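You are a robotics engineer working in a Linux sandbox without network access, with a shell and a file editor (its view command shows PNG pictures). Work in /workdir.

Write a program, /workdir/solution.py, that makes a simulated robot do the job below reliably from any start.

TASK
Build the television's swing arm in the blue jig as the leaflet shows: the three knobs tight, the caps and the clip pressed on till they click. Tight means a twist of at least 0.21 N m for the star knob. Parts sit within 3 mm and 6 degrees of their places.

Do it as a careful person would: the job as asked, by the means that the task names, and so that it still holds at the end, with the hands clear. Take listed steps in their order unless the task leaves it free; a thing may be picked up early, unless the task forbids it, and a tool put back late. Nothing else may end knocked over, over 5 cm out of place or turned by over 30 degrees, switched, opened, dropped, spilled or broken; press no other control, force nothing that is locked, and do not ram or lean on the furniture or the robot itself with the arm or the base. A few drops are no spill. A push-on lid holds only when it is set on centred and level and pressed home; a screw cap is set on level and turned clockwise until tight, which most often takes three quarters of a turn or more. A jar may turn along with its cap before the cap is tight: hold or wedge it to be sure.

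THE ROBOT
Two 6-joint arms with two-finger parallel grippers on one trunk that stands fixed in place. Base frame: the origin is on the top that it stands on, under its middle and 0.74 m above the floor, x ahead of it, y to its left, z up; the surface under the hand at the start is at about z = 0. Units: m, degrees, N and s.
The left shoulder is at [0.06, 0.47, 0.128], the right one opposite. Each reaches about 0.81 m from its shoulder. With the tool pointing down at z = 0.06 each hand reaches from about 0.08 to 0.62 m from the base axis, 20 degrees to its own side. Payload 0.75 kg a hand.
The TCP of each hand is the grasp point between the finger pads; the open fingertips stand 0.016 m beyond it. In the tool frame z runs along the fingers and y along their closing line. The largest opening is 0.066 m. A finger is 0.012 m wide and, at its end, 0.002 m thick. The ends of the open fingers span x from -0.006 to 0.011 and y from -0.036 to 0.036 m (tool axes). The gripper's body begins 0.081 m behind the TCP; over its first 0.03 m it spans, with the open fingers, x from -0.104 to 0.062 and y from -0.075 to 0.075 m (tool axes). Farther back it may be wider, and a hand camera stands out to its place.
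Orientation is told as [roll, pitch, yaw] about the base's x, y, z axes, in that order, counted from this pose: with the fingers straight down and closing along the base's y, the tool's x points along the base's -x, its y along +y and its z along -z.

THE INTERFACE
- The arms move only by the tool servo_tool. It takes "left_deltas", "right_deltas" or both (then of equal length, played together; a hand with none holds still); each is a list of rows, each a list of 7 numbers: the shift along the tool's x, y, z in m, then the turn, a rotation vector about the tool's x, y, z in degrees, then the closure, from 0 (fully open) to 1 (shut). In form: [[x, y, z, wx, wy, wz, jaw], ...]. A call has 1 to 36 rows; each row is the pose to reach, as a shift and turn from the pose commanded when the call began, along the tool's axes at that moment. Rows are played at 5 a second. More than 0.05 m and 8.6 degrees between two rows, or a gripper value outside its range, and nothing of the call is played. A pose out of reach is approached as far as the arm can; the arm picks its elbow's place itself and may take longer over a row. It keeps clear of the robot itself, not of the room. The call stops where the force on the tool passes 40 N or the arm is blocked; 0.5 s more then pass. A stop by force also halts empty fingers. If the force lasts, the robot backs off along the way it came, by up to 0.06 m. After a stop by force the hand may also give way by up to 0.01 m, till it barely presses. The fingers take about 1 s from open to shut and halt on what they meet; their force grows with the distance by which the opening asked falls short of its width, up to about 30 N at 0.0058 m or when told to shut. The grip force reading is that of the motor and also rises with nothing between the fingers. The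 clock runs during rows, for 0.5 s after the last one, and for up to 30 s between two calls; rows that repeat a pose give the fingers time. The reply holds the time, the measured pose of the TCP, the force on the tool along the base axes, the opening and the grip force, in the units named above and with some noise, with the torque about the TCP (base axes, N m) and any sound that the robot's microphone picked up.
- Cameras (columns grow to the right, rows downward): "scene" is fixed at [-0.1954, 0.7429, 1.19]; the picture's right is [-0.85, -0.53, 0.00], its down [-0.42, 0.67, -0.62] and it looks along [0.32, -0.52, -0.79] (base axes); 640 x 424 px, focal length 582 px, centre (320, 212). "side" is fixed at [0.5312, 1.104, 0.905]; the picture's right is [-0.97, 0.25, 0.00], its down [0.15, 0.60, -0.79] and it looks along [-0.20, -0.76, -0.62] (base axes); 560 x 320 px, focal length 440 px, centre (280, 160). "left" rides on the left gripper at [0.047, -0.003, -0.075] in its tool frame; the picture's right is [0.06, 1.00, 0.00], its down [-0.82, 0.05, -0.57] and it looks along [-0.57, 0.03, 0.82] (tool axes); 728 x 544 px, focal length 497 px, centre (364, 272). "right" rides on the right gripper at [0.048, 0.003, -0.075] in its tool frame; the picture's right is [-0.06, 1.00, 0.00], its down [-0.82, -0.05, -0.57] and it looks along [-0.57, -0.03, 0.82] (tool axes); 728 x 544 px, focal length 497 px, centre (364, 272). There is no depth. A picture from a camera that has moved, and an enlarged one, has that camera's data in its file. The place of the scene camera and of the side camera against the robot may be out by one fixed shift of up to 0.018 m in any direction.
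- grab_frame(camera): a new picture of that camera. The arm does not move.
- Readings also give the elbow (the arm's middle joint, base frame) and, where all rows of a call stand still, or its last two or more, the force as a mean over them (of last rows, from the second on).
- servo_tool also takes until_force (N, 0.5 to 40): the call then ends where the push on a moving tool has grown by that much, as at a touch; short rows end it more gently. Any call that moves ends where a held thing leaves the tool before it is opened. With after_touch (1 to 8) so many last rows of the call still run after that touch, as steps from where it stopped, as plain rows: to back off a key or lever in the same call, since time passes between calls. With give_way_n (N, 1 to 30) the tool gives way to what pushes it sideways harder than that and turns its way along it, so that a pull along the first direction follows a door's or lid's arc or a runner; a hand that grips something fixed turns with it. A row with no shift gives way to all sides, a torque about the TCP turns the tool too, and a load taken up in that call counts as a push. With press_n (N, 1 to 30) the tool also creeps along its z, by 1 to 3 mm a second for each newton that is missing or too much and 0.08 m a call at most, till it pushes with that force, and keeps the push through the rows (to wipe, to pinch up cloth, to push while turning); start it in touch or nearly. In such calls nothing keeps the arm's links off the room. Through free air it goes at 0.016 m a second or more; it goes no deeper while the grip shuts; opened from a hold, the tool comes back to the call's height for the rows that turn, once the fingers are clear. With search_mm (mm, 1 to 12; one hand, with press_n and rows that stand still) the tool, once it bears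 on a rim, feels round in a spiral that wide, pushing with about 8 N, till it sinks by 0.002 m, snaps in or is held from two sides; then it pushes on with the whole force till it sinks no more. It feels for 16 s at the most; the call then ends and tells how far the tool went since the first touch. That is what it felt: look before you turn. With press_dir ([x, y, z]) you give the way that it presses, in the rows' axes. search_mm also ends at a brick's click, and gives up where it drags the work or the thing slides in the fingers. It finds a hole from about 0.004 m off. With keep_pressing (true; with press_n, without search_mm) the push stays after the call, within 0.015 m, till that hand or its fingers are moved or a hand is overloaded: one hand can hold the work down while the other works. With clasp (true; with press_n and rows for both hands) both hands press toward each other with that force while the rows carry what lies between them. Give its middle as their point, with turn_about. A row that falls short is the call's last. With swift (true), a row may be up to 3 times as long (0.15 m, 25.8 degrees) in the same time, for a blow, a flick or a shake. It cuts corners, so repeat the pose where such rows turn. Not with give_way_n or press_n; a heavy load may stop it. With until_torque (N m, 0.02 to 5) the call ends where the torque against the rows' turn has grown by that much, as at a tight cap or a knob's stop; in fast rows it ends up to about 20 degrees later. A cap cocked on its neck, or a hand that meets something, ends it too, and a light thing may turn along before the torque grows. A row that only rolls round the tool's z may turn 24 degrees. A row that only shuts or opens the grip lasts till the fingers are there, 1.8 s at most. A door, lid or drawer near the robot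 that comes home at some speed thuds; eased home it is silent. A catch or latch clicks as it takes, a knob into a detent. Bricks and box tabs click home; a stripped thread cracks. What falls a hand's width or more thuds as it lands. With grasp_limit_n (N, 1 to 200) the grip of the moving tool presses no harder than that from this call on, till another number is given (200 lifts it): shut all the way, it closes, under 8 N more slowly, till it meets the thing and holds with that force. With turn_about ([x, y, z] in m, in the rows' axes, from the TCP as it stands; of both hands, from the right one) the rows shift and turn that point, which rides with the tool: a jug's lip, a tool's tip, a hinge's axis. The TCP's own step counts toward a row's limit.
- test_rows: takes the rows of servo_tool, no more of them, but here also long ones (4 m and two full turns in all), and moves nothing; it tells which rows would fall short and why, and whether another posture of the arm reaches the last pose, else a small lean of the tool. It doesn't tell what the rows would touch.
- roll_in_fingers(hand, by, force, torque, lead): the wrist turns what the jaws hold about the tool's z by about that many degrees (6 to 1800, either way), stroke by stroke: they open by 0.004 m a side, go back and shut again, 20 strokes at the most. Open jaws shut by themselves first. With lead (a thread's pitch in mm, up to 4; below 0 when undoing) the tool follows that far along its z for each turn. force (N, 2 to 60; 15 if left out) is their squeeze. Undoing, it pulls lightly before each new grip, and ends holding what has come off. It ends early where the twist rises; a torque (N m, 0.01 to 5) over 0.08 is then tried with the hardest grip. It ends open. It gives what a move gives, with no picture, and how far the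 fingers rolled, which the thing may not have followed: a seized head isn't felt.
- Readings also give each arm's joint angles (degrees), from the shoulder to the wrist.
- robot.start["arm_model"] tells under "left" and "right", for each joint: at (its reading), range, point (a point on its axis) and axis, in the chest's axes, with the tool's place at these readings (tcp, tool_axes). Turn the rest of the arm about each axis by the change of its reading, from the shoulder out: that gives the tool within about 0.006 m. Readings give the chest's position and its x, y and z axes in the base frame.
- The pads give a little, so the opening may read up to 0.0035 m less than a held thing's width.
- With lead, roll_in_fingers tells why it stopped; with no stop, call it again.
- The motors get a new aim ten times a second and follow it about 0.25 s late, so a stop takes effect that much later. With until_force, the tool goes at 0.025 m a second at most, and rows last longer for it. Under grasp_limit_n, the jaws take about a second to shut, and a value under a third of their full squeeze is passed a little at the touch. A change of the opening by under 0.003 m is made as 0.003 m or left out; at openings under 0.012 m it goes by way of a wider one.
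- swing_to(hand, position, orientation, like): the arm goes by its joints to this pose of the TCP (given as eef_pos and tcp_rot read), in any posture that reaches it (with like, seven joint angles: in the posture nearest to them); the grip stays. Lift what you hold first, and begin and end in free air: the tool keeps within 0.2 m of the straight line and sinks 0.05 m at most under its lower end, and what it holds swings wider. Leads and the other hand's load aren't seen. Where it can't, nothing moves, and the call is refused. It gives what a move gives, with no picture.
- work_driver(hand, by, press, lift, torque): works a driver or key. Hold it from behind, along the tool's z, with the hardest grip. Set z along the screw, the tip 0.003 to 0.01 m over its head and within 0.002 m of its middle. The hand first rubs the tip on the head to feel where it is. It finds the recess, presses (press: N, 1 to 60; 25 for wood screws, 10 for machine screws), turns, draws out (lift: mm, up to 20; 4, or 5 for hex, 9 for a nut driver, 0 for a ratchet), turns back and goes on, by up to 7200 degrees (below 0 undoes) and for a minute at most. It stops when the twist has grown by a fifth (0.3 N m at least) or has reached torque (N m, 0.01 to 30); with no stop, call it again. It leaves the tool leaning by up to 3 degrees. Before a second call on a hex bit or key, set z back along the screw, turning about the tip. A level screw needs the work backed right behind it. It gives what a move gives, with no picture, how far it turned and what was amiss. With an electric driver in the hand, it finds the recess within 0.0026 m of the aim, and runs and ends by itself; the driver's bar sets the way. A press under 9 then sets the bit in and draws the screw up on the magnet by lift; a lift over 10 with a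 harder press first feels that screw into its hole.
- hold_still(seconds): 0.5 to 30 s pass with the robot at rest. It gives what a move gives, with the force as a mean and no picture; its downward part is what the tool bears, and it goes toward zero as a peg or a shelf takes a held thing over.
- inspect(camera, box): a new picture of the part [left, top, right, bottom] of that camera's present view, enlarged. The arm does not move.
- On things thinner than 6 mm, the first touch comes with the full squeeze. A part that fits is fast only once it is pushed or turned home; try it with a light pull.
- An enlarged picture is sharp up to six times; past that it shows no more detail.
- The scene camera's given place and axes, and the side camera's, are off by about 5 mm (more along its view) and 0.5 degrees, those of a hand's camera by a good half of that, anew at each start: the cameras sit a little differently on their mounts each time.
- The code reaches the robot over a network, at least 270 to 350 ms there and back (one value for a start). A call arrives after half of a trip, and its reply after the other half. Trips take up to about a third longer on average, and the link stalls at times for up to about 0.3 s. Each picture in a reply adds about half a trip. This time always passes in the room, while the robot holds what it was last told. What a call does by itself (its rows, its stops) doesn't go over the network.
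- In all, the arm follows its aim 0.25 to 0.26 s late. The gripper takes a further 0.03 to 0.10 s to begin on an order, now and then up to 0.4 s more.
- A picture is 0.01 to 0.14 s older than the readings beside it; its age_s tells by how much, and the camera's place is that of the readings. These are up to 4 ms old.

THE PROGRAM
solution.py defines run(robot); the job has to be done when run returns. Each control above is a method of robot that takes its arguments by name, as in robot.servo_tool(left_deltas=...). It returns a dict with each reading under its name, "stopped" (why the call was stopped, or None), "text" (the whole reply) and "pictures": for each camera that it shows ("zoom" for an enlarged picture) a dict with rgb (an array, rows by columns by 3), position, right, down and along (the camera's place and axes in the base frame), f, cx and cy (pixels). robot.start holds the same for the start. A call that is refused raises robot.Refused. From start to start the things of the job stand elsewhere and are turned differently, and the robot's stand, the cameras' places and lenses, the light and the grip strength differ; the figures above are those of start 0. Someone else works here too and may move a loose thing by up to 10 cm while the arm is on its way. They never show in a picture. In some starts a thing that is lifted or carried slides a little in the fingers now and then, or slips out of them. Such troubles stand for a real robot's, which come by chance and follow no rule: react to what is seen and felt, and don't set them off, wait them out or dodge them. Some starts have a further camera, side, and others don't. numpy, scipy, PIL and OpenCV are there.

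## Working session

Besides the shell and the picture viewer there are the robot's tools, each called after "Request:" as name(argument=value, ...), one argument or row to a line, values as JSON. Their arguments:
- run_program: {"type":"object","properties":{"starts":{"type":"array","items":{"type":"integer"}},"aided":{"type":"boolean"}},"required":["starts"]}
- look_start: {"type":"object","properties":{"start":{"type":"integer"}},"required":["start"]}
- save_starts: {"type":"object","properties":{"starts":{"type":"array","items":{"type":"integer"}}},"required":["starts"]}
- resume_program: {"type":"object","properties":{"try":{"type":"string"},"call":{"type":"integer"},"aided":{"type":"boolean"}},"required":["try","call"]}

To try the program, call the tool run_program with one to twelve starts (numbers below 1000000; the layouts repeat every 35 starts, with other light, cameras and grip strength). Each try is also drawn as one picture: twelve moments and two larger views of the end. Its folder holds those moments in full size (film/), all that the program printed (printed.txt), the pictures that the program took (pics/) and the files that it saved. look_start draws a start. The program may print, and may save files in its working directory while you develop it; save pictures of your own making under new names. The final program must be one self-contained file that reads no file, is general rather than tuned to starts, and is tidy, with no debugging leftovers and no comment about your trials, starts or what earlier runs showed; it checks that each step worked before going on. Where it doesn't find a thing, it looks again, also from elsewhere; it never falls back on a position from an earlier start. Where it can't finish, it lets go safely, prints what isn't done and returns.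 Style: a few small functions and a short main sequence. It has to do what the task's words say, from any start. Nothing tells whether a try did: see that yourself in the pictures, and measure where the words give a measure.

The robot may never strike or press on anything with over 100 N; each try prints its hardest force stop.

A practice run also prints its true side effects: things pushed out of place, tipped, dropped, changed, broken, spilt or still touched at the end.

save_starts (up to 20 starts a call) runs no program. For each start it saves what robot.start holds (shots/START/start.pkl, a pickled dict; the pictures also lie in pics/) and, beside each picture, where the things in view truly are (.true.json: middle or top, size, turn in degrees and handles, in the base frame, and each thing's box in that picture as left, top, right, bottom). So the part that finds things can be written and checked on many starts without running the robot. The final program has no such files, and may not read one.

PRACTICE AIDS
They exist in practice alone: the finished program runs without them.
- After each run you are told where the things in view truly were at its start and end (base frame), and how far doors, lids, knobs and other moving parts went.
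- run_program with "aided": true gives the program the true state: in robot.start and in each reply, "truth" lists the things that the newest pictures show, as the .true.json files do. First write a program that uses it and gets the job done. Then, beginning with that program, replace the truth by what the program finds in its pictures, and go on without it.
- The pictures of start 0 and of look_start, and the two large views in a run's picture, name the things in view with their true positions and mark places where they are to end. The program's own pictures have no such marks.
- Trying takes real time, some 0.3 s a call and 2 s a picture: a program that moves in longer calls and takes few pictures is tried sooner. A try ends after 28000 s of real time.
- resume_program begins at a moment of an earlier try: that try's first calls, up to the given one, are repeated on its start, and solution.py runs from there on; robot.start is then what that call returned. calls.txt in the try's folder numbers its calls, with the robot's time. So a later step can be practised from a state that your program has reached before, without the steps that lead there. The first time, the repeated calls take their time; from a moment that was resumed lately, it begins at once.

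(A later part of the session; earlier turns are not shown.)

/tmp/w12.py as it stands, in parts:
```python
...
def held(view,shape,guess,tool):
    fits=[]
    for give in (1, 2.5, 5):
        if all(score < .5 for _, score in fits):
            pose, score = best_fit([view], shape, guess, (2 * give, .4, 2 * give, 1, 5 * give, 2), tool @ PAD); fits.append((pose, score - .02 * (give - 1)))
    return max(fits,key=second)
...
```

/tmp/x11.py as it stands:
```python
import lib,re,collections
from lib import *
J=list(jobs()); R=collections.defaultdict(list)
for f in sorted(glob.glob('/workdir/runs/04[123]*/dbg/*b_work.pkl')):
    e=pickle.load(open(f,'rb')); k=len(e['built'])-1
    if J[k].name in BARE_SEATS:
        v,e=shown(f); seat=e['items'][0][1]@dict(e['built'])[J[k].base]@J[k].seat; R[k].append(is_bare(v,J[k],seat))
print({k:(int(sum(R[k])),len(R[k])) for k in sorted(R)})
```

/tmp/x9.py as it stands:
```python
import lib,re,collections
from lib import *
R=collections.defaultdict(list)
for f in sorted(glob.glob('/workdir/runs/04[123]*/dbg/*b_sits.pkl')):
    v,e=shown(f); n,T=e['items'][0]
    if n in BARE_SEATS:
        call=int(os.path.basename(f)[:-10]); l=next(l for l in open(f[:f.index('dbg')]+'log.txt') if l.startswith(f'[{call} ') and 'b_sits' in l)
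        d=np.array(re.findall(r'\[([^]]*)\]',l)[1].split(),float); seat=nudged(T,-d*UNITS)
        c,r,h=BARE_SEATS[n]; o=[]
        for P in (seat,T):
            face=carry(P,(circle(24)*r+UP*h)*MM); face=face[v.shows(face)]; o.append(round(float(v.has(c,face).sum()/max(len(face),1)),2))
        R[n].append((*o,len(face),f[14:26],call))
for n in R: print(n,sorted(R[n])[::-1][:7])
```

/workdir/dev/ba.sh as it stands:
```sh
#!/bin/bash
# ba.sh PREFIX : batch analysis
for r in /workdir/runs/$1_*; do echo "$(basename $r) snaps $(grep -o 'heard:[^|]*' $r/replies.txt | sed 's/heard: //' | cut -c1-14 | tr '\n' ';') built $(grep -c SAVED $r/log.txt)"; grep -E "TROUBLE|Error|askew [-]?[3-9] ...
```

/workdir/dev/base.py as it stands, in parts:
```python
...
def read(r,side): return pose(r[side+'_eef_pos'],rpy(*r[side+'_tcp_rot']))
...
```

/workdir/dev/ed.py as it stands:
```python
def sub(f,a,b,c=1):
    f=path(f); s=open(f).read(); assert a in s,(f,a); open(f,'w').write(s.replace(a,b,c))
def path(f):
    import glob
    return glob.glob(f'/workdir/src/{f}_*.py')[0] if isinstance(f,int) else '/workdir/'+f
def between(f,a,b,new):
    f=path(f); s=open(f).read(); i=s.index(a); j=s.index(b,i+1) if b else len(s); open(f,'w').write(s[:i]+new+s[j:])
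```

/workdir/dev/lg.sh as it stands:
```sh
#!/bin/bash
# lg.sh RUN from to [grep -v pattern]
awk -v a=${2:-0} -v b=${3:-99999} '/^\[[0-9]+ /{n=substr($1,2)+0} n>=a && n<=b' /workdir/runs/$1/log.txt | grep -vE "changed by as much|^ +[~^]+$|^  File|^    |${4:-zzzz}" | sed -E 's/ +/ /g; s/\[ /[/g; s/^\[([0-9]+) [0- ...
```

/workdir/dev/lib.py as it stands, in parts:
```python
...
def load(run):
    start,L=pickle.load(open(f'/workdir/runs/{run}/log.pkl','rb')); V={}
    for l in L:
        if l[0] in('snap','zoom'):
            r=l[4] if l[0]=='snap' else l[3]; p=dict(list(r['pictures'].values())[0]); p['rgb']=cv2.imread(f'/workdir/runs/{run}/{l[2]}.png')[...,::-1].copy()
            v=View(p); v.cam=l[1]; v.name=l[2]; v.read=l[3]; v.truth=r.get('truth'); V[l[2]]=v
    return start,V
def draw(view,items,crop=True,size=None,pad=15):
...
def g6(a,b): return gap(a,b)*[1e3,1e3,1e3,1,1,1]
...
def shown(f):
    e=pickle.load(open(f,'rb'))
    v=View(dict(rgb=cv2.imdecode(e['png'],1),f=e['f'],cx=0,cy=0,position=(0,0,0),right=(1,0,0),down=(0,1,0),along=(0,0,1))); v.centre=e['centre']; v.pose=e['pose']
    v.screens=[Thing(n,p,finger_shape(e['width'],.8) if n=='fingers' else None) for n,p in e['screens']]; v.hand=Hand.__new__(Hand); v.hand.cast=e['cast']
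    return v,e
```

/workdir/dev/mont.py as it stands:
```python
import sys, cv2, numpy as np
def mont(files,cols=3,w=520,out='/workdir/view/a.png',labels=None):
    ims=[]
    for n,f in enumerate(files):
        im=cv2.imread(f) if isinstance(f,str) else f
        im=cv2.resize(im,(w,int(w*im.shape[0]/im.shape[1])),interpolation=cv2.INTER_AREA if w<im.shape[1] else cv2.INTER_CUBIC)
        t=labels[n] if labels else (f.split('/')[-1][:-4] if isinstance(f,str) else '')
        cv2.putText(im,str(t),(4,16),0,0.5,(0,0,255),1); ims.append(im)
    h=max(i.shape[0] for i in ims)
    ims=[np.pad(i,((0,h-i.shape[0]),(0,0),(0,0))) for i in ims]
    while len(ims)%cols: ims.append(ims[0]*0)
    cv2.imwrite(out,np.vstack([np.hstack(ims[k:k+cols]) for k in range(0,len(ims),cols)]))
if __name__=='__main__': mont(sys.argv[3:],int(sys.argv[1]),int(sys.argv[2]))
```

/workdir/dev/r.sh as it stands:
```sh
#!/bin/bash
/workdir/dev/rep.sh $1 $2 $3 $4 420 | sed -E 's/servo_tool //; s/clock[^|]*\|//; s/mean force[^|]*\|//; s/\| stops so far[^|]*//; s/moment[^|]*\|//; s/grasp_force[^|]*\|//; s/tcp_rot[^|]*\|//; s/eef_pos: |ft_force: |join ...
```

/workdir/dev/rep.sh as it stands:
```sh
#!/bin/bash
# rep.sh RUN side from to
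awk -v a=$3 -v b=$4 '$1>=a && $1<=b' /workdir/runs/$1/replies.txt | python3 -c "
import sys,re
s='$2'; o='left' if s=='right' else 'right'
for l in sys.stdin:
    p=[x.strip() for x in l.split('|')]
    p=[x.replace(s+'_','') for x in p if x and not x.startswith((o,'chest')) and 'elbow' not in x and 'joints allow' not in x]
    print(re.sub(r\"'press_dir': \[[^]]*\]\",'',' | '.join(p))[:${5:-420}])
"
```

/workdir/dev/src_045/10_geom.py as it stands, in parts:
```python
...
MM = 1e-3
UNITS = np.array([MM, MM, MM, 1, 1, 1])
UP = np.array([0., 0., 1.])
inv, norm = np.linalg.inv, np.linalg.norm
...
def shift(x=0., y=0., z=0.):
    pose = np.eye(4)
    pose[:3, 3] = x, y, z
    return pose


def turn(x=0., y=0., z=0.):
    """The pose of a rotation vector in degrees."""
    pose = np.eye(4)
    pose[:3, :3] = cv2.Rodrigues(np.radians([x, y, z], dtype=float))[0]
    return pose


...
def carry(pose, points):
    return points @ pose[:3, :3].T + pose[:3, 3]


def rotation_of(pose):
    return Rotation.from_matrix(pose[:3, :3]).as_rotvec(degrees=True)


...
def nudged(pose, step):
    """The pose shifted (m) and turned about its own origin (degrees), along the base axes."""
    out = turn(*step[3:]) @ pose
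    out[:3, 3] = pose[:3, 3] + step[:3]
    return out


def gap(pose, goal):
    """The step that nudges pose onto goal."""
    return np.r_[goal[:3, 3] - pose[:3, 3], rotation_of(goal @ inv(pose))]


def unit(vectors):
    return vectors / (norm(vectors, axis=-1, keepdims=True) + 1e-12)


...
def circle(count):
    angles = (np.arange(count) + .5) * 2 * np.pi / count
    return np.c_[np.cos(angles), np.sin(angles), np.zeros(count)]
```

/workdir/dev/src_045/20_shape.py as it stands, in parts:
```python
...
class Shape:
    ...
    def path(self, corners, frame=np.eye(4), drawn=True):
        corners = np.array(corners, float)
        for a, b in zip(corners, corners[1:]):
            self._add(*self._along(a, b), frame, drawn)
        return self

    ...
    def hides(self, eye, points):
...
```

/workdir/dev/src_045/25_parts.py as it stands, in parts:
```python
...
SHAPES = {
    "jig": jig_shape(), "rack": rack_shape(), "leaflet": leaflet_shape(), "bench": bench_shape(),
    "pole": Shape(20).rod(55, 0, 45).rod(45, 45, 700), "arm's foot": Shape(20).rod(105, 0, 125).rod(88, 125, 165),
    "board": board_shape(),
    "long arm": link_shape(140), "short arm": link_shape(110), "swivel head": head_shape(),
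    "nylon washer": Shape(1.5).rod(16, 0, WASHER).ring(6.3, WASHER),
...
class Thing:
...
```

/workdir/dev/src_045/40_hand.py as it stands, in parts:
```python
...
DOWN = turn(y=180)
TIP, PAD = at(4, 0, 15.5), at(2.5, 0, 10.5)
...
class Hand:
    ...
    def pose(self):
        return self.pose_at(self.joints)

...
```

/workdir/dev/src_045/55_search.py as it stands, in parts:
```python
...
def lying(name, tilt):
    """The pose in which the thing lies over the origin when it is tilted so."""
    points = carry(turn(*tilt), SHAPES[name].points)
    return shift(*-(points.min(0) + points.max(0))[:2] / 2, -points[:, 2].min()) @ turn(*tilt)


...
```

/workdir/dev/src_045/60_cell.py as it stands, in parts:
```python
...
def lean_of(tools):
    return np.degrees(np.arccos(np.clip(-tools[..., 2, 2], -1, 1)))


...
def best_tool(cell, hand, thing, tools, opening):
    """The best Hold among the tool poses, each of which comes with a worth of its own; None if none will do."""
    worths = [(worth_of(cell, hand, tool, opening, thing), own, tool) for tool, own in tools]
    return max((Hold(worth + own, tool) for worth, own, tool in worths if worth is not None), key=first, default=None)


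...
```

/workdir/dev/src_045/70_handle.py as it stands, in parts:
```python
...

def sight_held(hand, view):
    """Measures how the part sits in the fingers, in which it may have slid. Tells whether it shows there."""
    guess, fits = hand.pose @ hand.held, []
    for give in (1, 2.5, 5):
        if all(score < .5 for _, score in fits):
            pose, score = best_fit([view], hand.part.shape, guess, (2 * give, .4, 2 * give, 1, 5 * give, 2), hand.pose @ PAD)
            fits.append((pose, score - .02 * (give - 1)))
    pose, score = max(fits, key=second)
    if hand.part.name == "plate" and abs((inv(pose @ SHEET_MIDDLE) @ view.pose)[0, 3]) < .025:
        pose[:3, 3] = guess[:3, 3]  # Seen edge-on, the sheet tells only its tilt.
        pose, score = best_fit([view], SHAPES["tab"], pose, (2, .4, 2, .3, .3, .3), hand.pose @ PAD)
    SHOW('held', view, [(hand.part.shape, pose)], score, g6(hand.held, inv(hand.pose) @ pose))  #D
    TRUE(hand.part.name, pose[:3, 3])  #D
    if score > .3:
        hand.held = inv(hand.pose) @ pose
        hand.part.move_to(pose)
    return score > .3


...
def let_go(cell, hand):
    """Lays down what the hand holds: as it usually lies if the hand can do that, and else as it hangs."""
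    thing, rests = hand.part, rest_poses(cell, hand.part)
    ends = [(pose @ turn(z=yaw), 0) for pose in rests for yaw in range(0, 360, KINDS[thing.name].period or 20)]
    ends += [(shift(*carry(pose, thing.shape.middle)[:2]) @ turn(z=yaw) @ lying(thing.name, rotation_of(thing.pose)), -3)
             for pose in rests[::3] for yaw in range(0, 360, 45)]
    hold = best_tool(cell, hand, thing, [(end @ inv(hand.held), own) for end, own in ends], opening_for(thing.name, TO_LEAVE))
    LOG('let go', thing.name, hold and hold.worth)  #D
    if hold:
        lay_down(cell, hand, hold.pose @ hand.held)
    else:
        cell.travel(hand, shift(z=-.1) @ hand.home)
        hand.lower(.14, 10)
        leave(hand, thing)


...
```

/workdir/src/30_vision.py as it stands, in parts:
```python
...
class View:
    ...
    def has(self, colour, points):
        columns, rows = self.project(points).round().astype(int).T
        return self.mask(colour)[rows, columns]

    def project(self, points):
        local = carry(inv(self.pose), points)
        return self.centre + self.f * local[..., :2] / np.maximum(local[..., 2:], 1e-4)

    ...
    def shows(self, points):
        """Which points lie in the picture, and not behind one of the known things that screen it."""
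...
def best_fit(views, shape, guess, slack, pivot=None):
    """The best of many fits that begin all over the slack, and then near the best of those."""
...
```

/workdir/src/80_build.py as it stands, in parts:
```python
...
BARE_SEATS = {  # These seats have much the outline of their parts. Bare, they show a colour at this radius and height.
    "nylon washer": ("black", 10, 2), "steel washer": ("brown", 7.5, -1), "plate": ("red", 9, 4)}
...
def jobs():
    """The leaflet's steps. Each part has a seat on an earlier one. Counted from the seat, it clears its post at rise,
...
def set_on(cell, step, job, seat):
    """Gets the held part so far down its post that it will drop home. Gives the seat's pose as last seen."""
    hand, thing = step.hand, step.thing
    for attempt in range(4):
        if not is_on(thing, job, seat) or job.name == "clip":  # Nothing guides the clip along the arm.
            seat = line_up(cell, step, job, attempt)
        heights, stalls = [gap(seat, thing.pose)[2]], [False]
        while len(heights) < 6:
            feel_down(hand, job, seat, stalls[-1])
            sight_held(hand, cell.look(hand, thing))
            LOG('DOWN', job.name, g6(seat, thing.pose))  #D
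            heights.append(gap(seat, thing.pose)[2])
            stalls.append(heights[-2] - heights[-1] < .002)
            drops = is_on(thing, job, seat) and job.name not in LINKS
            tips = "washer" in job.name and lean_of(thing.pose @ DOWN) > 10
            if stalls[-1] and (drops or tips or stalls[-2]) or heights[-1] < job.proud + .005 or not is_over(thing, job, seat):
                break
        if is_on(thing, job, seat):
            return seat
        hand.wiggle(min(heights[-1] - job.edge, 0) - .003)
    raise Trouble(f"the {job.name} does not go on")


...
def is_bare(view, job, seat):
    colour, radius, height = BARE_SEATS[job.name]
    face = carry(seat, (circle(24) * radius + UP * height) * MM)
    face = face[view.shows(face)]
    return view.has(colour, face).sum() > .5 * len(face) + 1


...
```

```bash
cd /workdir; dev/ba.sh 045 | cut -c1-220; dev/lg.sh 045_start177 0 330 "eased\|twist\|stroke" | awk '/step steel/{f=1} f' | head -70 | cut -c1-150
```

```text
045_start175 snaps snap ;snap;snap; built 20
   802 TROUBLE the clip has got lost
045_start176 snaps snap ;snap ;snap ; built 20
   228 TROUBLE the knob has got lost
   738 STOPPED (right hand): the force on the tool passed its limit at 40 N
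045_start177 snaps snap;snap;snap; built 20
   76 TROUBLE the nylon washer has got lost
   259 TROUBLE the knob sits askew in the fingers
   276 TROUBLE the knob sits askew in the fingers
   936 askew 3.2524
045_start178 snaps snap ;snap;snap; built 20
045_start179 snaps snap ;snap ;snap ; built 20
   285 TROUBLE the bush has got lost
   634 STOPPED (right hand): the force on the tool passed its limit at 40 N
045_start180 snaps snap;snap;snap; built 20
   169 TROUBLE the knob sits askew in the fingers
   644 TROUBLE the plate has got lost
045_start181 snaps snap ;snap ;snap ; built 20
   418 TROUBLE the right hand does not reach
   667 STOPPED (right hand): the force on the tool passed its limit at 40 N
045_start182 snaps snap ;snap ;snap ; built 20
   393 TROUBLE the steel washer does not show in the fingers
   451 TROUBLE the knob has got lost
   597 STOPPED (left hand): the force on the tool passed its limit at 40 N
   869 askew 3.9388
   882 askew 3.458
045_start183 snaps snap ;snap ;snap ; built 20
   222 TROUBLE the knob has got lost
   683 STOPPED (right hand): the force on the tool passed its limit at 40 N
045_start184 snaps snap;snap;snap; built 20
045_start185 snaps snap ;snap ;snap ; built 20
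   358 STOPPED (right hand): the force on the tool passed its limit at 40 N
   370 STOPPED (right hand): the force on the tool passed its limit at 40 N
   429 TROUBLE the knob has got lost
   789 TROUBLE the cap sits askew in the fingers
045_start186 snaps thud ;snap;snap;snap; built 20
   221 TROUBLE the knob has got lost
   536 slipped [ 147.7 -231.3   69.2   -0.8    1.2  -53.9]
   536 TROUBLE the bush has got lost
   987 askew 3.5939
   1000 askew 3.2709
172 step steel washer right -1.49 [0.344 -0.319 0.017] 0.0603 [0.17 0. 0. ] 0.0 [76.954 33.261 82.591 0.409 63.25 -2.603]
175 a_take 0.7803 0.7802 [-2. -0.4 0.9 -0.1 0.1 -3. ]
177 stage [0.5 0.7 5.1 0.1 -0.3 -0.2]
179 width 0.0266 [-0.5 0.5 -1.2 0.1 -0.2 -0.3]
182 a_held 0.7756 [0.2 0. -0.2 0.1 0.2 -0. ]
184 stage [-0.7 -0.3 5.5 0.1 -0.2 -0.3]
187 laid [-1.2 1. 2.4 0.6 -0.2 -0.3]
189 step steel washer left -0.49 final [0.17 0. 0. ] 0.0 [0.338 0.206 0.062] 0.0 [-44.028 11.549 104.752 0.494 63.953 39.107]
194 a_take 0.6691 0.6688 [-0.6 2.9 -1.2 0. 0.1 0. ]
196 stage [-1.6 0.3 5.4 0.3 0. -0.1]
200 width 0.0287 [3. 1. 0.8 -0.3 -0.2 0.2]
201 tool 35.5128 0.3559 0.0049
201 vantage [(20, 0, 1.81)]
203 a_held 0.8196 [0.6 -0. -0.2 -0.1 -0.1 0. ]
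203 tool 35.6642 0.2051 0.0048
203 b_work 0.7136 [0.8 -0.7 0.1 0.1 -0.4 -1.1]
207 stage [0.2 1.7 4.5 0.2 -0.3 0.3]
208 again [-0.4 -0.5 3.7 0.1 0.2 0.1]
211 wiggled [0. -3. 0.4 -0.2 0.4 -0.3]
212 pressed [339.493 199.658 97.401] [-3.5 3.4 7.1] [-2.87, 2.87, 6.71]
213 eased [338.289 201.051 97.294] [-7.8 7. -4.5]
213 down [-1.3 -1.6 19.8 0.2 0.8 -0.3]
214 a_held 0.8466 [-0. -0.1 0.1 0. 1.8 -0. ]
214 DOWN steel washer [-1.4 -1.6 20. 2. 1. -0.2]
215 pressed [339.817 196.22 86.746] [-7.7 6.5 3.9] [-2.03, 2.01, 6.06]
216 eased [339.315 196.417 87.245] [-6.3 6. -3.1]
216 down search [-0.8 -5.9 9.8 3.2 2.9 -0.1]
217 a_held 0.5947 [9.8 1.4 1.6 0.1 -13.9 0. ]
217 DOWN steel washer [-0.4 4.1 8.7 -10.7 1.8 0.1]
218 tool 40.5311 11.9684 0.0034
218 vantage [(-40, 0, 1.73)]
220 a_held 0.3125 [-3.4 -0.1 -4.4 0.2 -2.6 -0. ]
220 tool 39.1192 14.5337 -0.0008
220 b_work 0.6747 [0.8 -0.7 0.4 -0.3 -0.2 -0.4]
224 stage [0.8 -0.4 5.3 -0.2 0.2 -0. ]
226 wiggled [-0.6 1.7 -4.7 0.7 0.6 0.1]
227 pressed [339.058 194.53 85.718] [1.6 -1.4 6.6] [1.85, -2.01, 6.72]
228 eased [338.557 195.028 85.916] [-3.8 4. -2.1]
228 down [-0.7 1.8 13.7 0.7 0.7 0. ]
229 a_held 0.5574 [-0.7 -0. 4.7 0.4 -0.8 0.2]
229 DOWN steel washer [-0.5 2.1 9. -0.2 0.9 -0.1]
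230 pressed [338.558 194.529 85.717] [-1. -0.4 6.5] [-0.72, 0.13, 4.95]
231 eased [338.558 194.529 85.717] [2.8 -2.9 4.5]
231 down [-0.8 1.8 8.8 -0.3 0.9 -0.1]
232 a_held 0.559 [0.8 -0.1 1.2 0. 0.5 -0.1]
232 DOWN steel washer [-0.6 2.8 8. 0.2 0.9 -0. ]
234 vantage [(0, 0, 2.0)]
236 a_stack 0.4671 [-0.2 1.6 0.1 0.2 -0.6 1.3]
236 b_sits 0.6051 [0.3 -0. 14.9 0.1 2. 0. ]
236 vantage [(-20, 0, 1.92)]
238 a_stack 0.4961 [0.4 -0.8 -0.2 -0.1 0.2 0.1]
238 b_sits 0.6219 [-0.7 3.6 12.1 -4.6 -2.8 0. ]
238 vantage [(-40, 0, 1.84)]
240 a_stack 0.5097 [0.6 -0.4 -0.1 -0.2 0.1 -0.1]
240 b_sits 0.5848 [-0.8 4.8 12.1 -10.7 -1.6 0. ]
240 SAVED 4 built
240 step knob left -0.0 final [0.436 0.192 -0.001] 0.3766 [0.338 0.206 0.066] 0.0 [-43.788 10.475 104.311 0.494 65.468 -0.653]
242 a_take 0.8458 0.8457 [-0.6 1. 1.1 0.6 0.6 -0.1]
244 stage [0.1 0.2 5.1 0.2 0.1 0.1]
246 width 0.0297 [-0.3 -0. -0.8 0.1 -0.1 0.1]
247 tool 34.9952 0.1266 0.0024
247 vantage [(20, -18, 1.84)]
249 a_held 0.7075 [-0.2 0.2 0.2 -0.4 0.3 0.5]
249 tool 34.8218 0.4342 0.0024
249 b_work 0.4038 [0.2 0.3 0.2 -0.2 -0.5 -0.3]
253 stage [-0.1 -0.6 6.9 -0.2 -0.1 -0.2]
255 wiggled [-1.5 -2.4 -6. 0.4 0.9 -0.5]
256 pressed [336.798 204.34 94.989] [-5.9 3.5 6.1] [-5.71, 3.72, 6.83]
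257 eased [335.186 205.93 96.178] [-8.7 7.2 -2.5]
257 down [-3.5 -0.3 10.6 1.2 1.8 -0.6]
```

```bash
cd /workdir && dev/py dev/mont.py 4 330 runs/045_start177/dbg/{214a_held,217a_held,220a_held,229a_held,232a_held,236b_sits,238b_sits,240b_sits,249b_work}.jpg $(ls runs/045_start177/dbg/2[5-9]*{held,work}.jpg | head -7); dev/r.sh 045_start177 left 205 217 | cut -c1-170
```

```text
205 {5}  [0.3404 0.2014 0.1203] |  [10.5 -9.7 0.8] |  0.0287 |  [44.3 8.0 0.0 100.8 -1.1 70.2 -39.5]
206 {5}  [0.3394 0.2002 0.1138] |  [0.3 -0.7 5.7] |  0.0287 |  [44.2 8.2 0.0 101.9 -0.4 68.5 -40.2]
207 {3}  [0.34 0.203 0.1032] |  [2.6 -0.6 4.7] |  0.0287 |  [44.2 8.9 0.0 103.1 -1.2 66.9 -39.3]
208 {3}  [0.3394 0.2008 0.1024] |  [-5.2 6.4 -0.8] |  0.0287 |  [44.3 9.3 0.0 102.7 -0.8 67.3 -39.6]
209 {2}  [0.3396 0.2008 0.1005] |  [-6.9 7.0 -0.5] |  0.0287 |  [44.3 9.7 0.0 102.6 -0.8 67.4 -39.7]
210 {1}  [0.3397 0.2006 0.0987] |  [-7.7 8.1 -2.2] |  0.0287 |  [44.3 10.0 0.0 102.5 -0.8 67.4 -39.7]
211 {30}  [0.3396 0.1986 0.0981] |  [-0.9 1.6 9.2] |  0.0287 |  [44.3 10.4 0.0 102.1 -0.4 67.6 -40.1]
212 {34 'press_n': 2 }  [0.3396 0.1985 0.0981] |  [-3.5 3.4 7.1] |   0.0287 |  [44.3 10.4 0.0 102.1 -0.4 67.6 -40.1]
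213 {1 'until_force': 0.5}  [0.3384 0.1999 0.098] |  [-7.8 7.0 -4.5] |  0.0287 |  [44.3 10.4 0.0 102.1 -0.4 68.1 -40.1] | stopped in row 1 (left hand): the force on the t
214 grab_frame {'camera': 'left'} taken
215 {34 'press_n': 2  'search_mm': 4}  [0.3399 0.1951 0.0874] |  [-7.7 6.5 3.9] |   0.0266 |  [44.5 13.1 0.0 100.5 0.0 68.9 -39.9] | the left tool went since the first to
216 {1 'until_force': 0.5}  [0.3394 0.1953 0.0879] |  [-6.3 6.0 -3.1] |  0.0266 |  [44.5 13.1 0.0 100.3 0.1 69.3 -39.9] | stopped in row 1 (left hand): the force on the t
217 grab_frame {'camera': 'left'} taken
```

View /workdir/view/a.png

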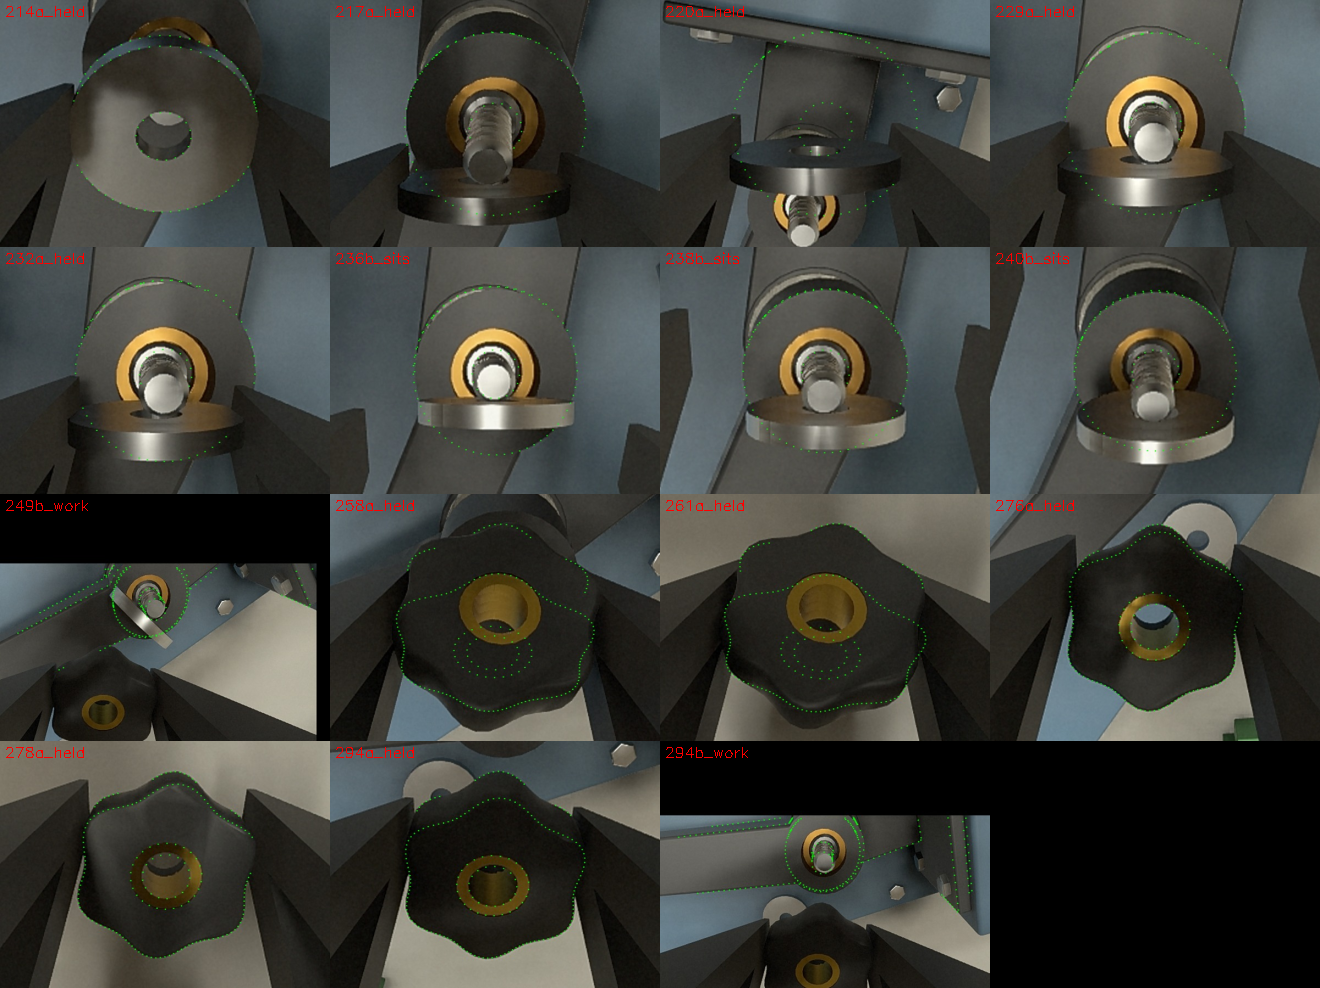

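```bash
cd /workdir && cat > /tmp/x12.py <<'E'
import lib,re,collections
from lib import *
for call in (236,238,240):
    f=f'/workdir/runs/045_start177/dbg/{call}b_sits.pkl'
    v,e=shown(f); n,T=e['items'][0]
    l=next(l for l in open(f[:f.index('dbg')]+'log.txt') if l.startswith(f'[{call} ') and 'b_sits' in l)
    d=np.array(re.findall(r'\[([^]]*)\]',l)[1].split(),float); seat=nudged(T,-d*UNITS)
    c,r,h=BARE_SEATS[n]
    face=carry(seat,(circle(24)*r+UP*h)*MM); face=face[v.shows(face)]
    sh=cv2.cvtColor(cv2.blur(v.rgb,(3,3))/v.hand.cast.astype(np.float32),cv2.COLOR_RGB2HSV); cc,rr=v.project(face).round().astype(int).T
    print(len(face),v.has(c,face).sum(),sh[rr,cc,0].round(),sh[rr,cc,1].round(1),is_bare(v,list(jobs())[3],seat),[t.name for t in v.screens if t.hides(v.pose[:3,3],carry(seat,(circle(24)*r+UP*h)*MM)).any()])
E
dev/py /tmp/x12.py; dev/lg.sh 045_start182 372 400 "eased" | cut -c1-150
```

```text
0 0 [] [] False ['jig', 'long arm']
0 0 [] [] False ['jig', 'long arm']
0 0 [] [] False ['jig', 'long arm']
373 stage [-1. -0.3 4.1 -0.2 0.2 0.2]
375 width 0.0286 [-0.8 -0.9 -0.8 -0. 0.1 0.1]
376 tool 20.8598 9.9004 0.0023
376 vantage [(0, 33, 1.76)]
379 a_held 0.8923 [-0.4 0. -0.2 0.2 -0.5 -0.1]
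379 tool 19.8105 9.4127 0.0021
379 b_work 0.6312 [-1.5 1.8 0.3 0.2 -0.2 -1.3]
383 stage [-0.1 0.1 4.9 0.4 -0.1 -0.1]
387 wiggled [-1.5 2.2 -0.8 0.2 -0. 0.3]
388 pressed [250.414 72.572 121.762] [-3.1 -5.6 3.1] [0.59, 2.37, 6.61]
389 down [-2.5 1.8 16.6 0.2 0.2 0.3]
390 a_held 0.3838 [9.4 -1.4 3.9 -0.3 2. 1.2]
390 DOWN steel washer [-0.3 -7.4 11.2 -1.9 0.4 -0.8]
391 tool 18.8579 11.3919 0.005
391 vantage [(-80, 0, 1.65)]
393 a_held 0.2776 [-3.5 -0.2 -13.4 1.3 13.8 -0.8]
393 TROUBLE the steel washer does not show in the fingers
393 let go steel washer -0.0812
396 a_held 0.3072 [-9. 0.1 -7.7 3. 21.1 -0.8]
399 stage [0.7 -0.6 8.2 0.5 -0.2 0.1]
```

```bash
cd /workdir && cat > /tmp/x13.py <<'E'
import lib,re,collections
from lib import *
ims=[]
def prev(f):
    fs=sorted(glob.glob(os.path.dirname(f)+'/*held.pkl'),key=lambda g:int(re.match(r'\d+',os.path.basename(g))[0])); return fs[fs.index(f)-1]
for run,c0,calls in (('045_start177',214,(217,220,229,232)),('043_start165',190,(192,195,204,207)),('045_start182',379,(390,393,396))):
    v0,e0=shown(f'/workdir/runs/{run}/dbg/{c0}a_held.pkl'); held=inv(e0['tool'])@e0['items'][0][1]; sh=SHAPES['steel washer']
    for c in calls:
        v,e=shown(f'/workdir/runs/{run}/dbg/{c}a_held.pkl'); tool=e['tool']; t=time.time()
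        mid=shift(*carry(held,sh.middle))
        fits=[best_fit([v],sh,tool@mid@turn(y=a)@inv(mid)@held,(3,.4,3,1,12,2),tool@mid) for a in (0,-36,36,-72,72)]
        p,s=max(fits,key=second); print(run,c,[round(float(s),2) for _,s in fits],(carry(inv(mid)@inv(tool)@p,sh.middle)*1e3).round(1),lean_of(p@DOWN).round(),round(time.time()-t,1))
        ims.append(draw(v,[(sh,p)],True,320,25))
ims+=[ims[0]*0]
cv2.imwrite('/workdir/view/a.png',np.vstack([np.hstack(ims[k:k+4]) for k in (0,4,8)]))
E
dev/py /tmp/x13.py; dev/r.sh 045_start182 right 380 390 | cut -c1-150;dev/r.sh 045_start182 left 380 390 | cut -c1-150
```

```text
045_start177 217 [0.27, 0.27, 0.48, 0.39, 0.83] [ 0.4  0.  -2.9] 74.0 0.6
045_start177 220 [0.28, 0.32, 0.44, 0.31, 0.8] [ 0.4  0.  -3. ] 85.0 0.6
045_start177 229 [0.56, 0.54, 0.37, 0.34, 0.77] [ 0.5  0.1 -3.2] 88.0 0.6
045_start177 232 [0.53, 0.55, 0.48, 0.36, 0.78] [ 0.6  0.  -3.4] 88.0 0.7
043_start165 192 [0.48, 0.74, 0.5, 0.69, 0.48] [ 0.3 -0.  -2.1] 74.0 0.6
043_start165 195 [0.4, 0.72, 0.4, 0.49, 0.4] [ 0.2 -0.  -1.8] 62.0 0.6
043_start165 204 [0.39, 0.46, 0.31, 0.39, 0.32] [10.1 -0.5  1.3] 63.0 0.6
043_start165 207 [0.24, 0.21, 0.25, 0.37, 0.64] [-1.5  0.   4.5] 54.0 0.6
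045_start182 390 [0.3, 0.32, 0.75, 0.44, 0.5] [-1.8 -0.  -1.3] 24.0 0.7
045_start182 393 [0.35, 0.29, 0.71, 0.47, 0.55] [-1.8 -0.  -1.2] 23.0 0.7
045_start182 396 [0.78, 0.22, 0.79, 0.39, 0.55] [-1.8  0.  -1.3] 23.0 0.6
380 {16}  [0.26 0.0589 0.1484] |  [-10.7 -24.6 -8.3] |  0.0286 |  [68.1 44.5 0.0 36.5 3.4 94.3 -26.2]
381 {7}  [0.2607 0.0615 0.1412] |  [12.0 28.3 5.4] |  0.0286 |  [68.2 44.2 0.0 38.5 3.3 92.0 -26.1]
382 {6}  [0.2596 0.0597 0.1392] |  [11.7 27.4 5.0] |  0.0286 |  [68.1 42.6 0.0 41.9 3.4 89.7 -26.2]
383 {5}  [0.2588 0.0605 0.1313] |  [11.1 26.6 4.8] |  0.0286 |  [68.2 41.6 0.0 45.2 3.5 86.6 -26.4]
384 {6}  [0.2577 0.06 0.1294] |  [-4.1 -13.1 -3.1] |  0.0286 |  [68.3 41.7 0.0 45.3 3.6 86.7 -26.5]
385 {1}  [0.2578 0.0602 0.1279] |  [2.5 7.3 5.4] |  0.0286 |  [68.3 41.7 0.0 45.7 3.7 86.3 -26.5]
386 {1}  [0.2573 0.0601 0.1255] |  [-4.9 -12.0 -3.1] |  0.0286 |  [68.3 42.0 0.0 45.7 3.7 86.4 -26.5]
387 {30}  [0.2574 0.0626 0.1247] |  [5.3 14.3 13.2] |  0.0286 |  [68.4 42.9 0.0 44.1 3.5 87.2 -26.6]
388 {33 'press_n': 2 }  [0.257 0.0632 0.1219] |  [-3.1 -5.6 3.1] |   0.0269 |  [68.4 42.7 0.0 44.9 3.7 86.3 -26.6]
389 {1 'until_force': 0.5}  [0.2565 0.0622 0.1226] |  [-7.1 -18.3 -6.1] |  0.0269 |  [68.4 42.8 0.0 44.7 3.7 86.8 -26.6] | stopped in row 1 (right han
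390 grab_frame {'camera': 'right'} taken
380 {'right16}  [0.3001 0.4524 0.2707] |  [10.0 -1.6 7.7] |  0.0316 |  [3.5 -24.9 0.0 106.4 0.8 93.8 5.4]
381 {'right7}  [0.3001 0.4524 0.2707] |  [10.5 -1.4 7.2] |  0.0316 |  [3.5 -24.9 0.0 106.4 0.8 93.8 5.4]
382 {'right6}  [0.3001 0.4524 0.2707] |  [9.6 -1.4 7.0] |  0.0316 |  [3.5 -24.9 0.0 106.4 0.8 93.8 5.4]
383 {'right5}  [0.3001 0.4524 0.2707] |  [10.0 -1.6 6.9] |  0.0316 |  [3.5 -24.9 0.0 106.4 0.8 93.8 5.4]
384 {'right6}  [0.3001 0.4524 0.2707] |  [9.5 -1.2 6.6] |  0.0316 |  [3.5 -24.9 0.0 106.4 0.8 93.8 5.4]
385 {'right1}  [0.3001 0.4524 0.2707] |  [9.1 -1.5 7.5] |  0.0316 |  [3.5 -24.9 0.0 106.4 0.8 93.8 5.4]
386 {'right1}  [0.3001 0.4524 0.2707] |  [9.8 -1.2 6.7] |  0.0316 |  [3.5 -24.9 0.0 106.4 0.8 93.8 5.4]
387 {'right30}  [0.3001 0.4524 0.2707] |  [10.7 -0.6 6.6] |  0.0316 |  [3.5 -25.0 0.0 106.4 0.8 93.8 5.4]
388 {'right33 'press_n': 2 }  [0.3001 0.4524 0.2707] |  [9.6 -1.6 6.9] |   0.0316 |  [3.5 -25.0 0.0 106.4 0.8 93.8 5.4]
389 {'right1 'until_force': 0.5}  [0.3001 0.4524 0.2705] |  [1.4 -0.3 0.6] |  0.0316 |  [3.5 -25.0 0.0 106.4 0.8 93.8 5.4] | stopped in row 1 (right h
390 grab_frame {'camera': 'right'} taken
```

View /workdir/view/a.png

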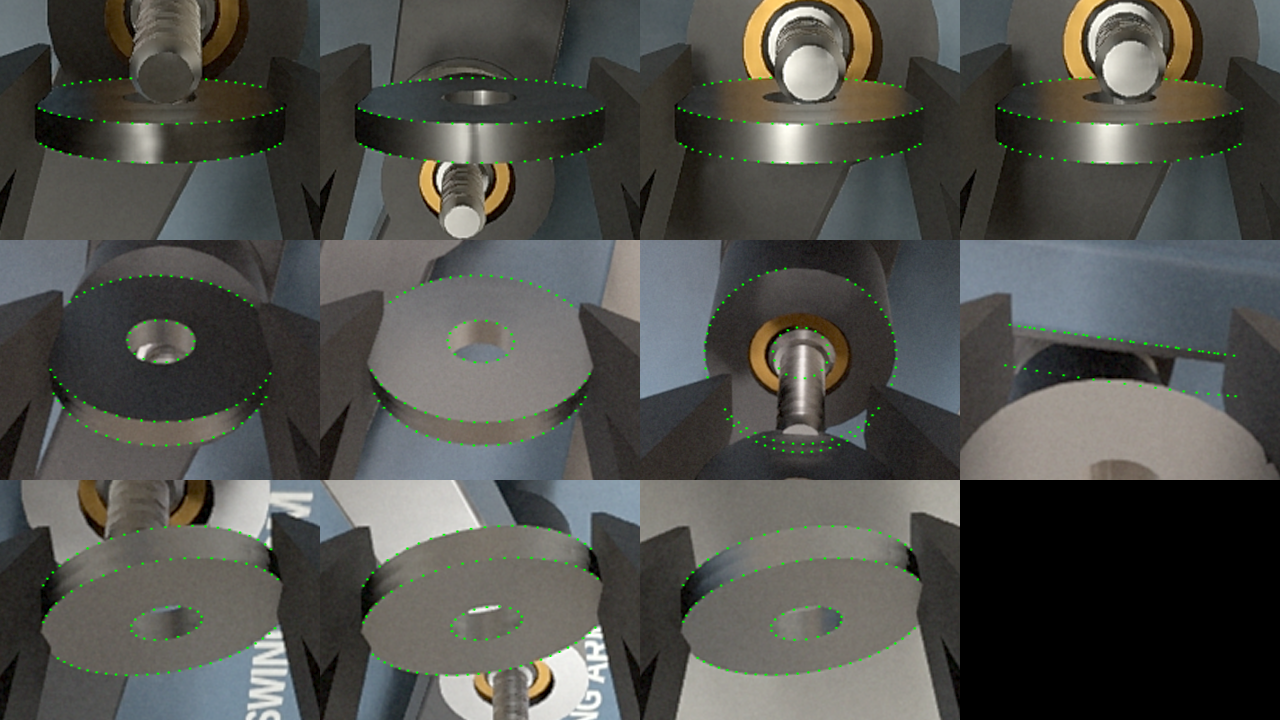

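```bash
cd /workdir && cat > /tmp/e6.py <<'E'
from ed import *
sub(80,'''            tips = "washer" in job.name and lean_of(thing.pose @ DOWN) > 10
''','''            tips = "washer" in job.name and (heights[-1] > job.rise - .004 or lean_of(thing.pose @ DOWN) > 10)
''')
sub(80,'''    face = face[view.shows(face)]
    return view.has''','''    face = face[view.shows(face + unit(view.pose[:3, 3] - face) * .005)]
    return view.has''')
between(70,'''    guess, fits = hand.pose @ hand.held, []''','''    pose, score = max(fits, key=second)
    if hand.part.name == "plate"''','''    guess, pads, fits = hand.pose @ hand.held, hand.pose @ PAD, []
    enough, rounds = .5, [(1, [0]), (2.5, [0]), (5, [0])]
    if "washer" in hand.part.name:  # It can swing right round between the pads.
        enough, rounds = .65, [(1, [0]), (2, [0, -36, 36, -72, 72])]
    for give, tilts in rounds:
        for tilt in tilts if all(score < enough for _, score in fits) else []:
            start = pads @ turn(y=tilt) @ inv(pads) @ guess
            pose, score = best_fit([view], hand.part.shape, start, (2 * give, .4, 2 * give, 1, 5 * give, 2), pads)
            fits.append((pose, score - .02 * (give - 1) - .001 * abs(tilt)))
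''')
sub(70,'(2, .4, 2, .3, .3, .3), hand.pose @ PAD)','(2, .4, 2, .3, .3, .3), pads)')
between(70,'''    ends += [(shift(*carry(pose, thing.shape.middle)[:2])''','''    hold = best_tool(cell, hand, thing, [(end''','''    hangs = [hand.pose @ turn(y=lean) @ hand.held for lean in (-30, 0, 30)]
    ends += [(shift(*carry(pose, thing.shape.middle)[:2]) @ turn(z=yaw) @ lying(thing.name, rotation_of(hang)), 2 * abs(hang[2, 2]) - 5)
             for pose in rests[::1 + len(rests) // 12] for hang in hangs for yaw in range(0, 360, 45)]
''')
sub(70,'and else as it hangs."""','and else about as it hangs."""')
E
dev/py /tmp/e6.py; cat > /tmp/x14.py <<'E'
import lib,re,collections
from lib import *
import types
# regression of sight_held on washers
class H: pass
n=0
for run in sorted(glob.glob('/workdir/runs/04[1235]_*')):
    fs=sorted(glob.glob(run+'/dbg/*held.pkl'),key=lambda g:int(re.match(r'\d+',os.path.basename(g))[0])); L=open(run+'/log.txt').read().split('\n')
    for f in fs:
        e=pickle.load(open(f,'rb')); name,T=e['items'][0]
        if 'washer' not in name: continue
        call=int(re.match(r'\d+',os.path.basename(f))[0]); l=next(l for l in L if l.startswith(f'[{call} ') and '_held' in l); s0=float(l.split()[3])
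        if s0>.68: continue
        d=np.array(re.findall(r'\[([^]]*)\]',l)[1].split(),float); v,e=shown(f)
        h=H(); h.pose=e['tool']; new=inv(h.pose)@T; h.held=nudged(new,-d*UNITS); h.part=Thing(name,T); out=[]
        lib.SHOW=lambda *a:out.append(a[3]); sight_held(h,v); n+=1
        g=g6(new,h.held)
        if norm(g[:3])>1 or norm(g[3:5])>3: print(run[14:],call,name,round(s0,2),round(out[0],2),d.round(),g.round())
print(n)
E
dev/py /tmp/x14.py & dev/py /tmp/x12.py | cut -c1-100; sed -i 's/face=face\[v.shows(face)\]/face=face[v.shows(face+unit(v.pose[:3,3]-face)*.005)]/; s/04\[123\]/04[1235]/' /tmp/x9.py; dev/py /tmp/x9.py; dev/py /tmp/x11.py; wait
```

```text
0 0 [] [] True ['jig', 'long arm']
0 0 [] [] True ['jig', 'long arm']
0 0 [] [] True ['jig', 'long arm']
nylon washer [(0.94, 1.0, 15, '042_start112', 387), (0.29, 0.23, 13, '045_start185', 521), (0.25, 0.2, 20, '043_start165', 612), (0.22, 0.22, 18, '041_start97/', 313), (0.21, 0.21, 19, '041_start89/', 507), (0.21, 0.17, 18, '045_start176', 328), (0.21, 0.16, 19, '042_start107', 508)]
steel washer [(0.95, 1.0, 20, '045_start177', 240), (0.9, 0.9, 21, '045_start177', 238), (0.76, 0.83, 24, '045_start177', 236), (0.05, 0.05, 20, '041_start83/', 663), (0.05, 0.0, 20, '041_start92/', 567), (0.0, 0.0, 24, '045_start185', 407), (0.0, 0.0, 24, '045_start185', 403)]
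plate [(1.0, 1.0, 24, '042_start133', 758), (0.08, 0.17, 24, '041_start88/', 808), (0.08, 0.08, 24, '045_start186', 820), (0.08, 0.08, 24, '045_start185', 739), (0.08, 0.08, 24, '045_start183', 790), (0.08, 0.08, 24, '045_start177', 794), (0.08, 0.08, 24, '043_start165', 855)]
{0: (34, 37), 3: (37, 38), 5: (31, 36), 8: (34, 37), 10: (0, 35), 13: (29, 32), 15: (28, 38)}
041_start79 576 nylon washer 0.59 0.65 [-0.  0.  0.  0. -0. -0.] [ 4.  0. 10. -1. -2.  0.]
041_start88 513 nylon washer 0.62 0.71 [-0. -0.  0.  0. -7. -0.] [ 3.  0. 11. -0. -5.  0.]
041_start90 507 nylon washer 0.64 0.67 [ 0.  0.  0.  0. -0. -0.] [ 4. -0. 12. -1. -6.  0.]
042_start119 517 nylon washer 0.57 0.69 [ 0. -0. -1.  1. -2.  0.] [ 2. -1. 11. -1. -9. -0.]
043_start140 479 nylon washer 0.6 0.61 [-2. -0.  1.  1. -3.  0.] [ -1.   0.   0.  -0. -24.   1.]
043_start165 192 steel washer 0.55 0.64 [-2.  2. 15. -0. -0.  0.] [  1.  -2. -19.  -1. -62.  -2.]
043_start165 195 steel washer 0.31 0.65 [  3.  -2. -18.   1.  30.  -0.] [ -2.  -0.   0.  -2. -92.  -2.]
043_start165 204 steel washer 0.5 0.41 [10. -1.  6. -0. -4.  0.] [ -1.  -0.  -6.   1. -23.   0.]
043_start165 207 steel washer 0.42 0.32 [-16.   1. -22.  -3.  -2.   2.] [22.  0. 16. -1. 62.  1.]
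045_start177 217 steel washer 0.59 0.74 [ 10.   1.   2.   0. -14.   0.] [-7. -1. -6.  2. 85. -2.]
045_start177 220 steel washer 0.31 0.69 [-3. -0. -4.  0. -3. -0.] [ -8.  -1.  -2.  -1. -93.  -4.]
045_start177 229 steel washer 0.56 0.7 [-1. -0.  5.  0. -1.  0.] [ -7.  -1.  -7.  -2. -92.  -4.]
045_start177 232 steel washer 0.56 0.69 [ 1. -0.  1.  0.  0. -0.] [ -8.  -1.  -9.  -2. -92.  -4.]
045_start177 366 nylon washer 0.55 0.81 [-1. -0. -2.  1.  1. -1.] [-3. -0.  2.  0.  4. -0.]
045_start180 450 nylon washer 0.64 0.79 [-0.  0.  1.  0. -3.  0.] [ 1.  0. 14. -0. -6. -1.]
045_start182 390 steel washer 0.38 0.69 [ 9. -1.  4. -0.  2.  1.] [-10.   1.  -6.   4.  21.  -9.]
045_start182 393 steel washer 0.28 0.65 [ -4.  -0. -13.   1.  14.  -1.] [-7.  1.  8.  4.  7. -5.]
045_start182 396 steel washer 0.31 0.72 [-9.  0. -8.  3. 21. -1.] [-2.  1.  2.  2.  0. -4.]
142
```

```bash
cd /workdir && cat > /tmp/e7.py <<'E'
from ed import *
between(70,'''    guess, pads, fits = hand.pose @ hand.held''','''    if hand.part.name == "plate"''','''    guess, pads = hand.pose @ hand.held, hand.pose @ PAD
    pose, score = (fit_swung if "washer" in hand.part.name else fit_slid)(view, hand.part.shape, guess, pads)
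''')
sub(70,'''def sight_held(''','''def fit_slid(view, shape, guess, pads):
    """Fits a held part that may have slid between the pads. Gives its pose and a score."""
    fits = []
    for give in (1, 2.5, 5):
        if all(score < .5 for _, score in fits):
            pose, score = best_fit([view], shape, guess, (2 * give, .4, 2 * give, 1, 5 * give, 2), pads)
            fits.append((pose, score - .02 * (give - 1)))
    return max(fits, key=second)


def fit_swung(view, shape, guess, pads):
    """Fits a held washer, which may have swung round between the pads but cannot have slid far."""
    fits = []
    for tilts, give in (([0], 1), ([0, -36, 36, -72, 72], 2)):
        for tilt in tilts if all(score < .62 for _, score in fits) else []:
            pose, score = best_fit([view], shape, pads @ turn(y=tilt) @ inv(pads) @ guess, (2 * give, .4, 2 * give, 1, 5 * give, 2), pads)
            fits.append((pose, score - .04 * (give - 1) - 50 * max(norm(gap(guess, pose)[:3]) - .005, 0)))
    return max(fits, key=second)


def sight_held(''')
E
dev/py /tmp/e7.py; dev/py /tmp/x14.py; dev/lg.sh 043_start140 479 479
```

```text
041_start83 403 steel washer 0.6 0.59 [ 5.  2. -2. -0. -0. -2.] [ -5.  -2.  -0.  -0. -23.   2.]
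042_start119 517 nylon washer 0.57 0.57 [ 0. -0. -1.  1. -2.  0.] [ 1. -0. -1.  0.  4. -2.]
043_start140 479 nylon washer 0.6 0.63 [-2. -0.  1.  1. -3.  0.] [ -1.   0.   0.  -0. -24.   1.]
043_start165 192 steel washer 0.55 0.7 [-2.  2. 15. -0. -0.  0.] [  1.  -2. -19.  -1. -62.  -2.]
043_start165 195 steel washer 0.31 0.19 [  3.  -2. -18.   1.  30.  -0.] [ -3.   2.  18.  -1. -30.   0.]
043_start165 204 steel washer 0.5 0.31 [10. -1.  6. -0. -4.  0.] [-9.  1. -7.  0.  1.  0.]
043_start165 207 steel washer 0.42 0.16 [-16.   1. -22.  -3.  -2.   2.] [16. -1. 22.  3.  2. -2.]
045_start177 217 steel washer 0.59 0.78 [ 10.   1.   2.   0. -14.   0.] [-7. -1. -6.  2. 85. -2.]
045_start177 220 steel washer 0.31 0.32 [-3. -0. -4.  0. -3. -0.] [ -8.  -1.  -2.  -1. -93.  -4.]
045_start177 229 steel washer 0.56 0.58 [-1. -0.  5.  0. -1.  0.] [ -7.  -1.  -7.  -2. -92.  -4.]
045_start177 366 nylon washer 0.55 0.79 [-1. -0. -2.  1.  1. -1.] [-3. -0.  2.  0.  4. -0.]
045_start182 390 steel washer 0.38 0.71 [ 9. -1.  4. -0.  2.  1.] [-10.   1.  -6.   4.  21.  -9.]
045_start182 393 steel washer 0.28 0.33 [ -4.  -0. -13.   1.  14.  -1.] [-7.  1.  8.  4.  7. -5.]
045_start182 396 steel washer 0.31 0.4 [-9.  0. -8.  3. 21. -1.] [-2.  1.  2.  2.  0. -4.]
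142
479 a_held 0.6038 [-1.5 -0.1 1.1 0.7 -3.4 0.5]
479 TRUE nylon washer [0.382, -0.128, 0.16] 64.0 tilt 1 [0.157, 0.162] 
479 tool 21.8658 13.8336 0.0022
479 b_work 0.7049 [-1. -0.4 -0.3 0. -0.2 0. ]
```

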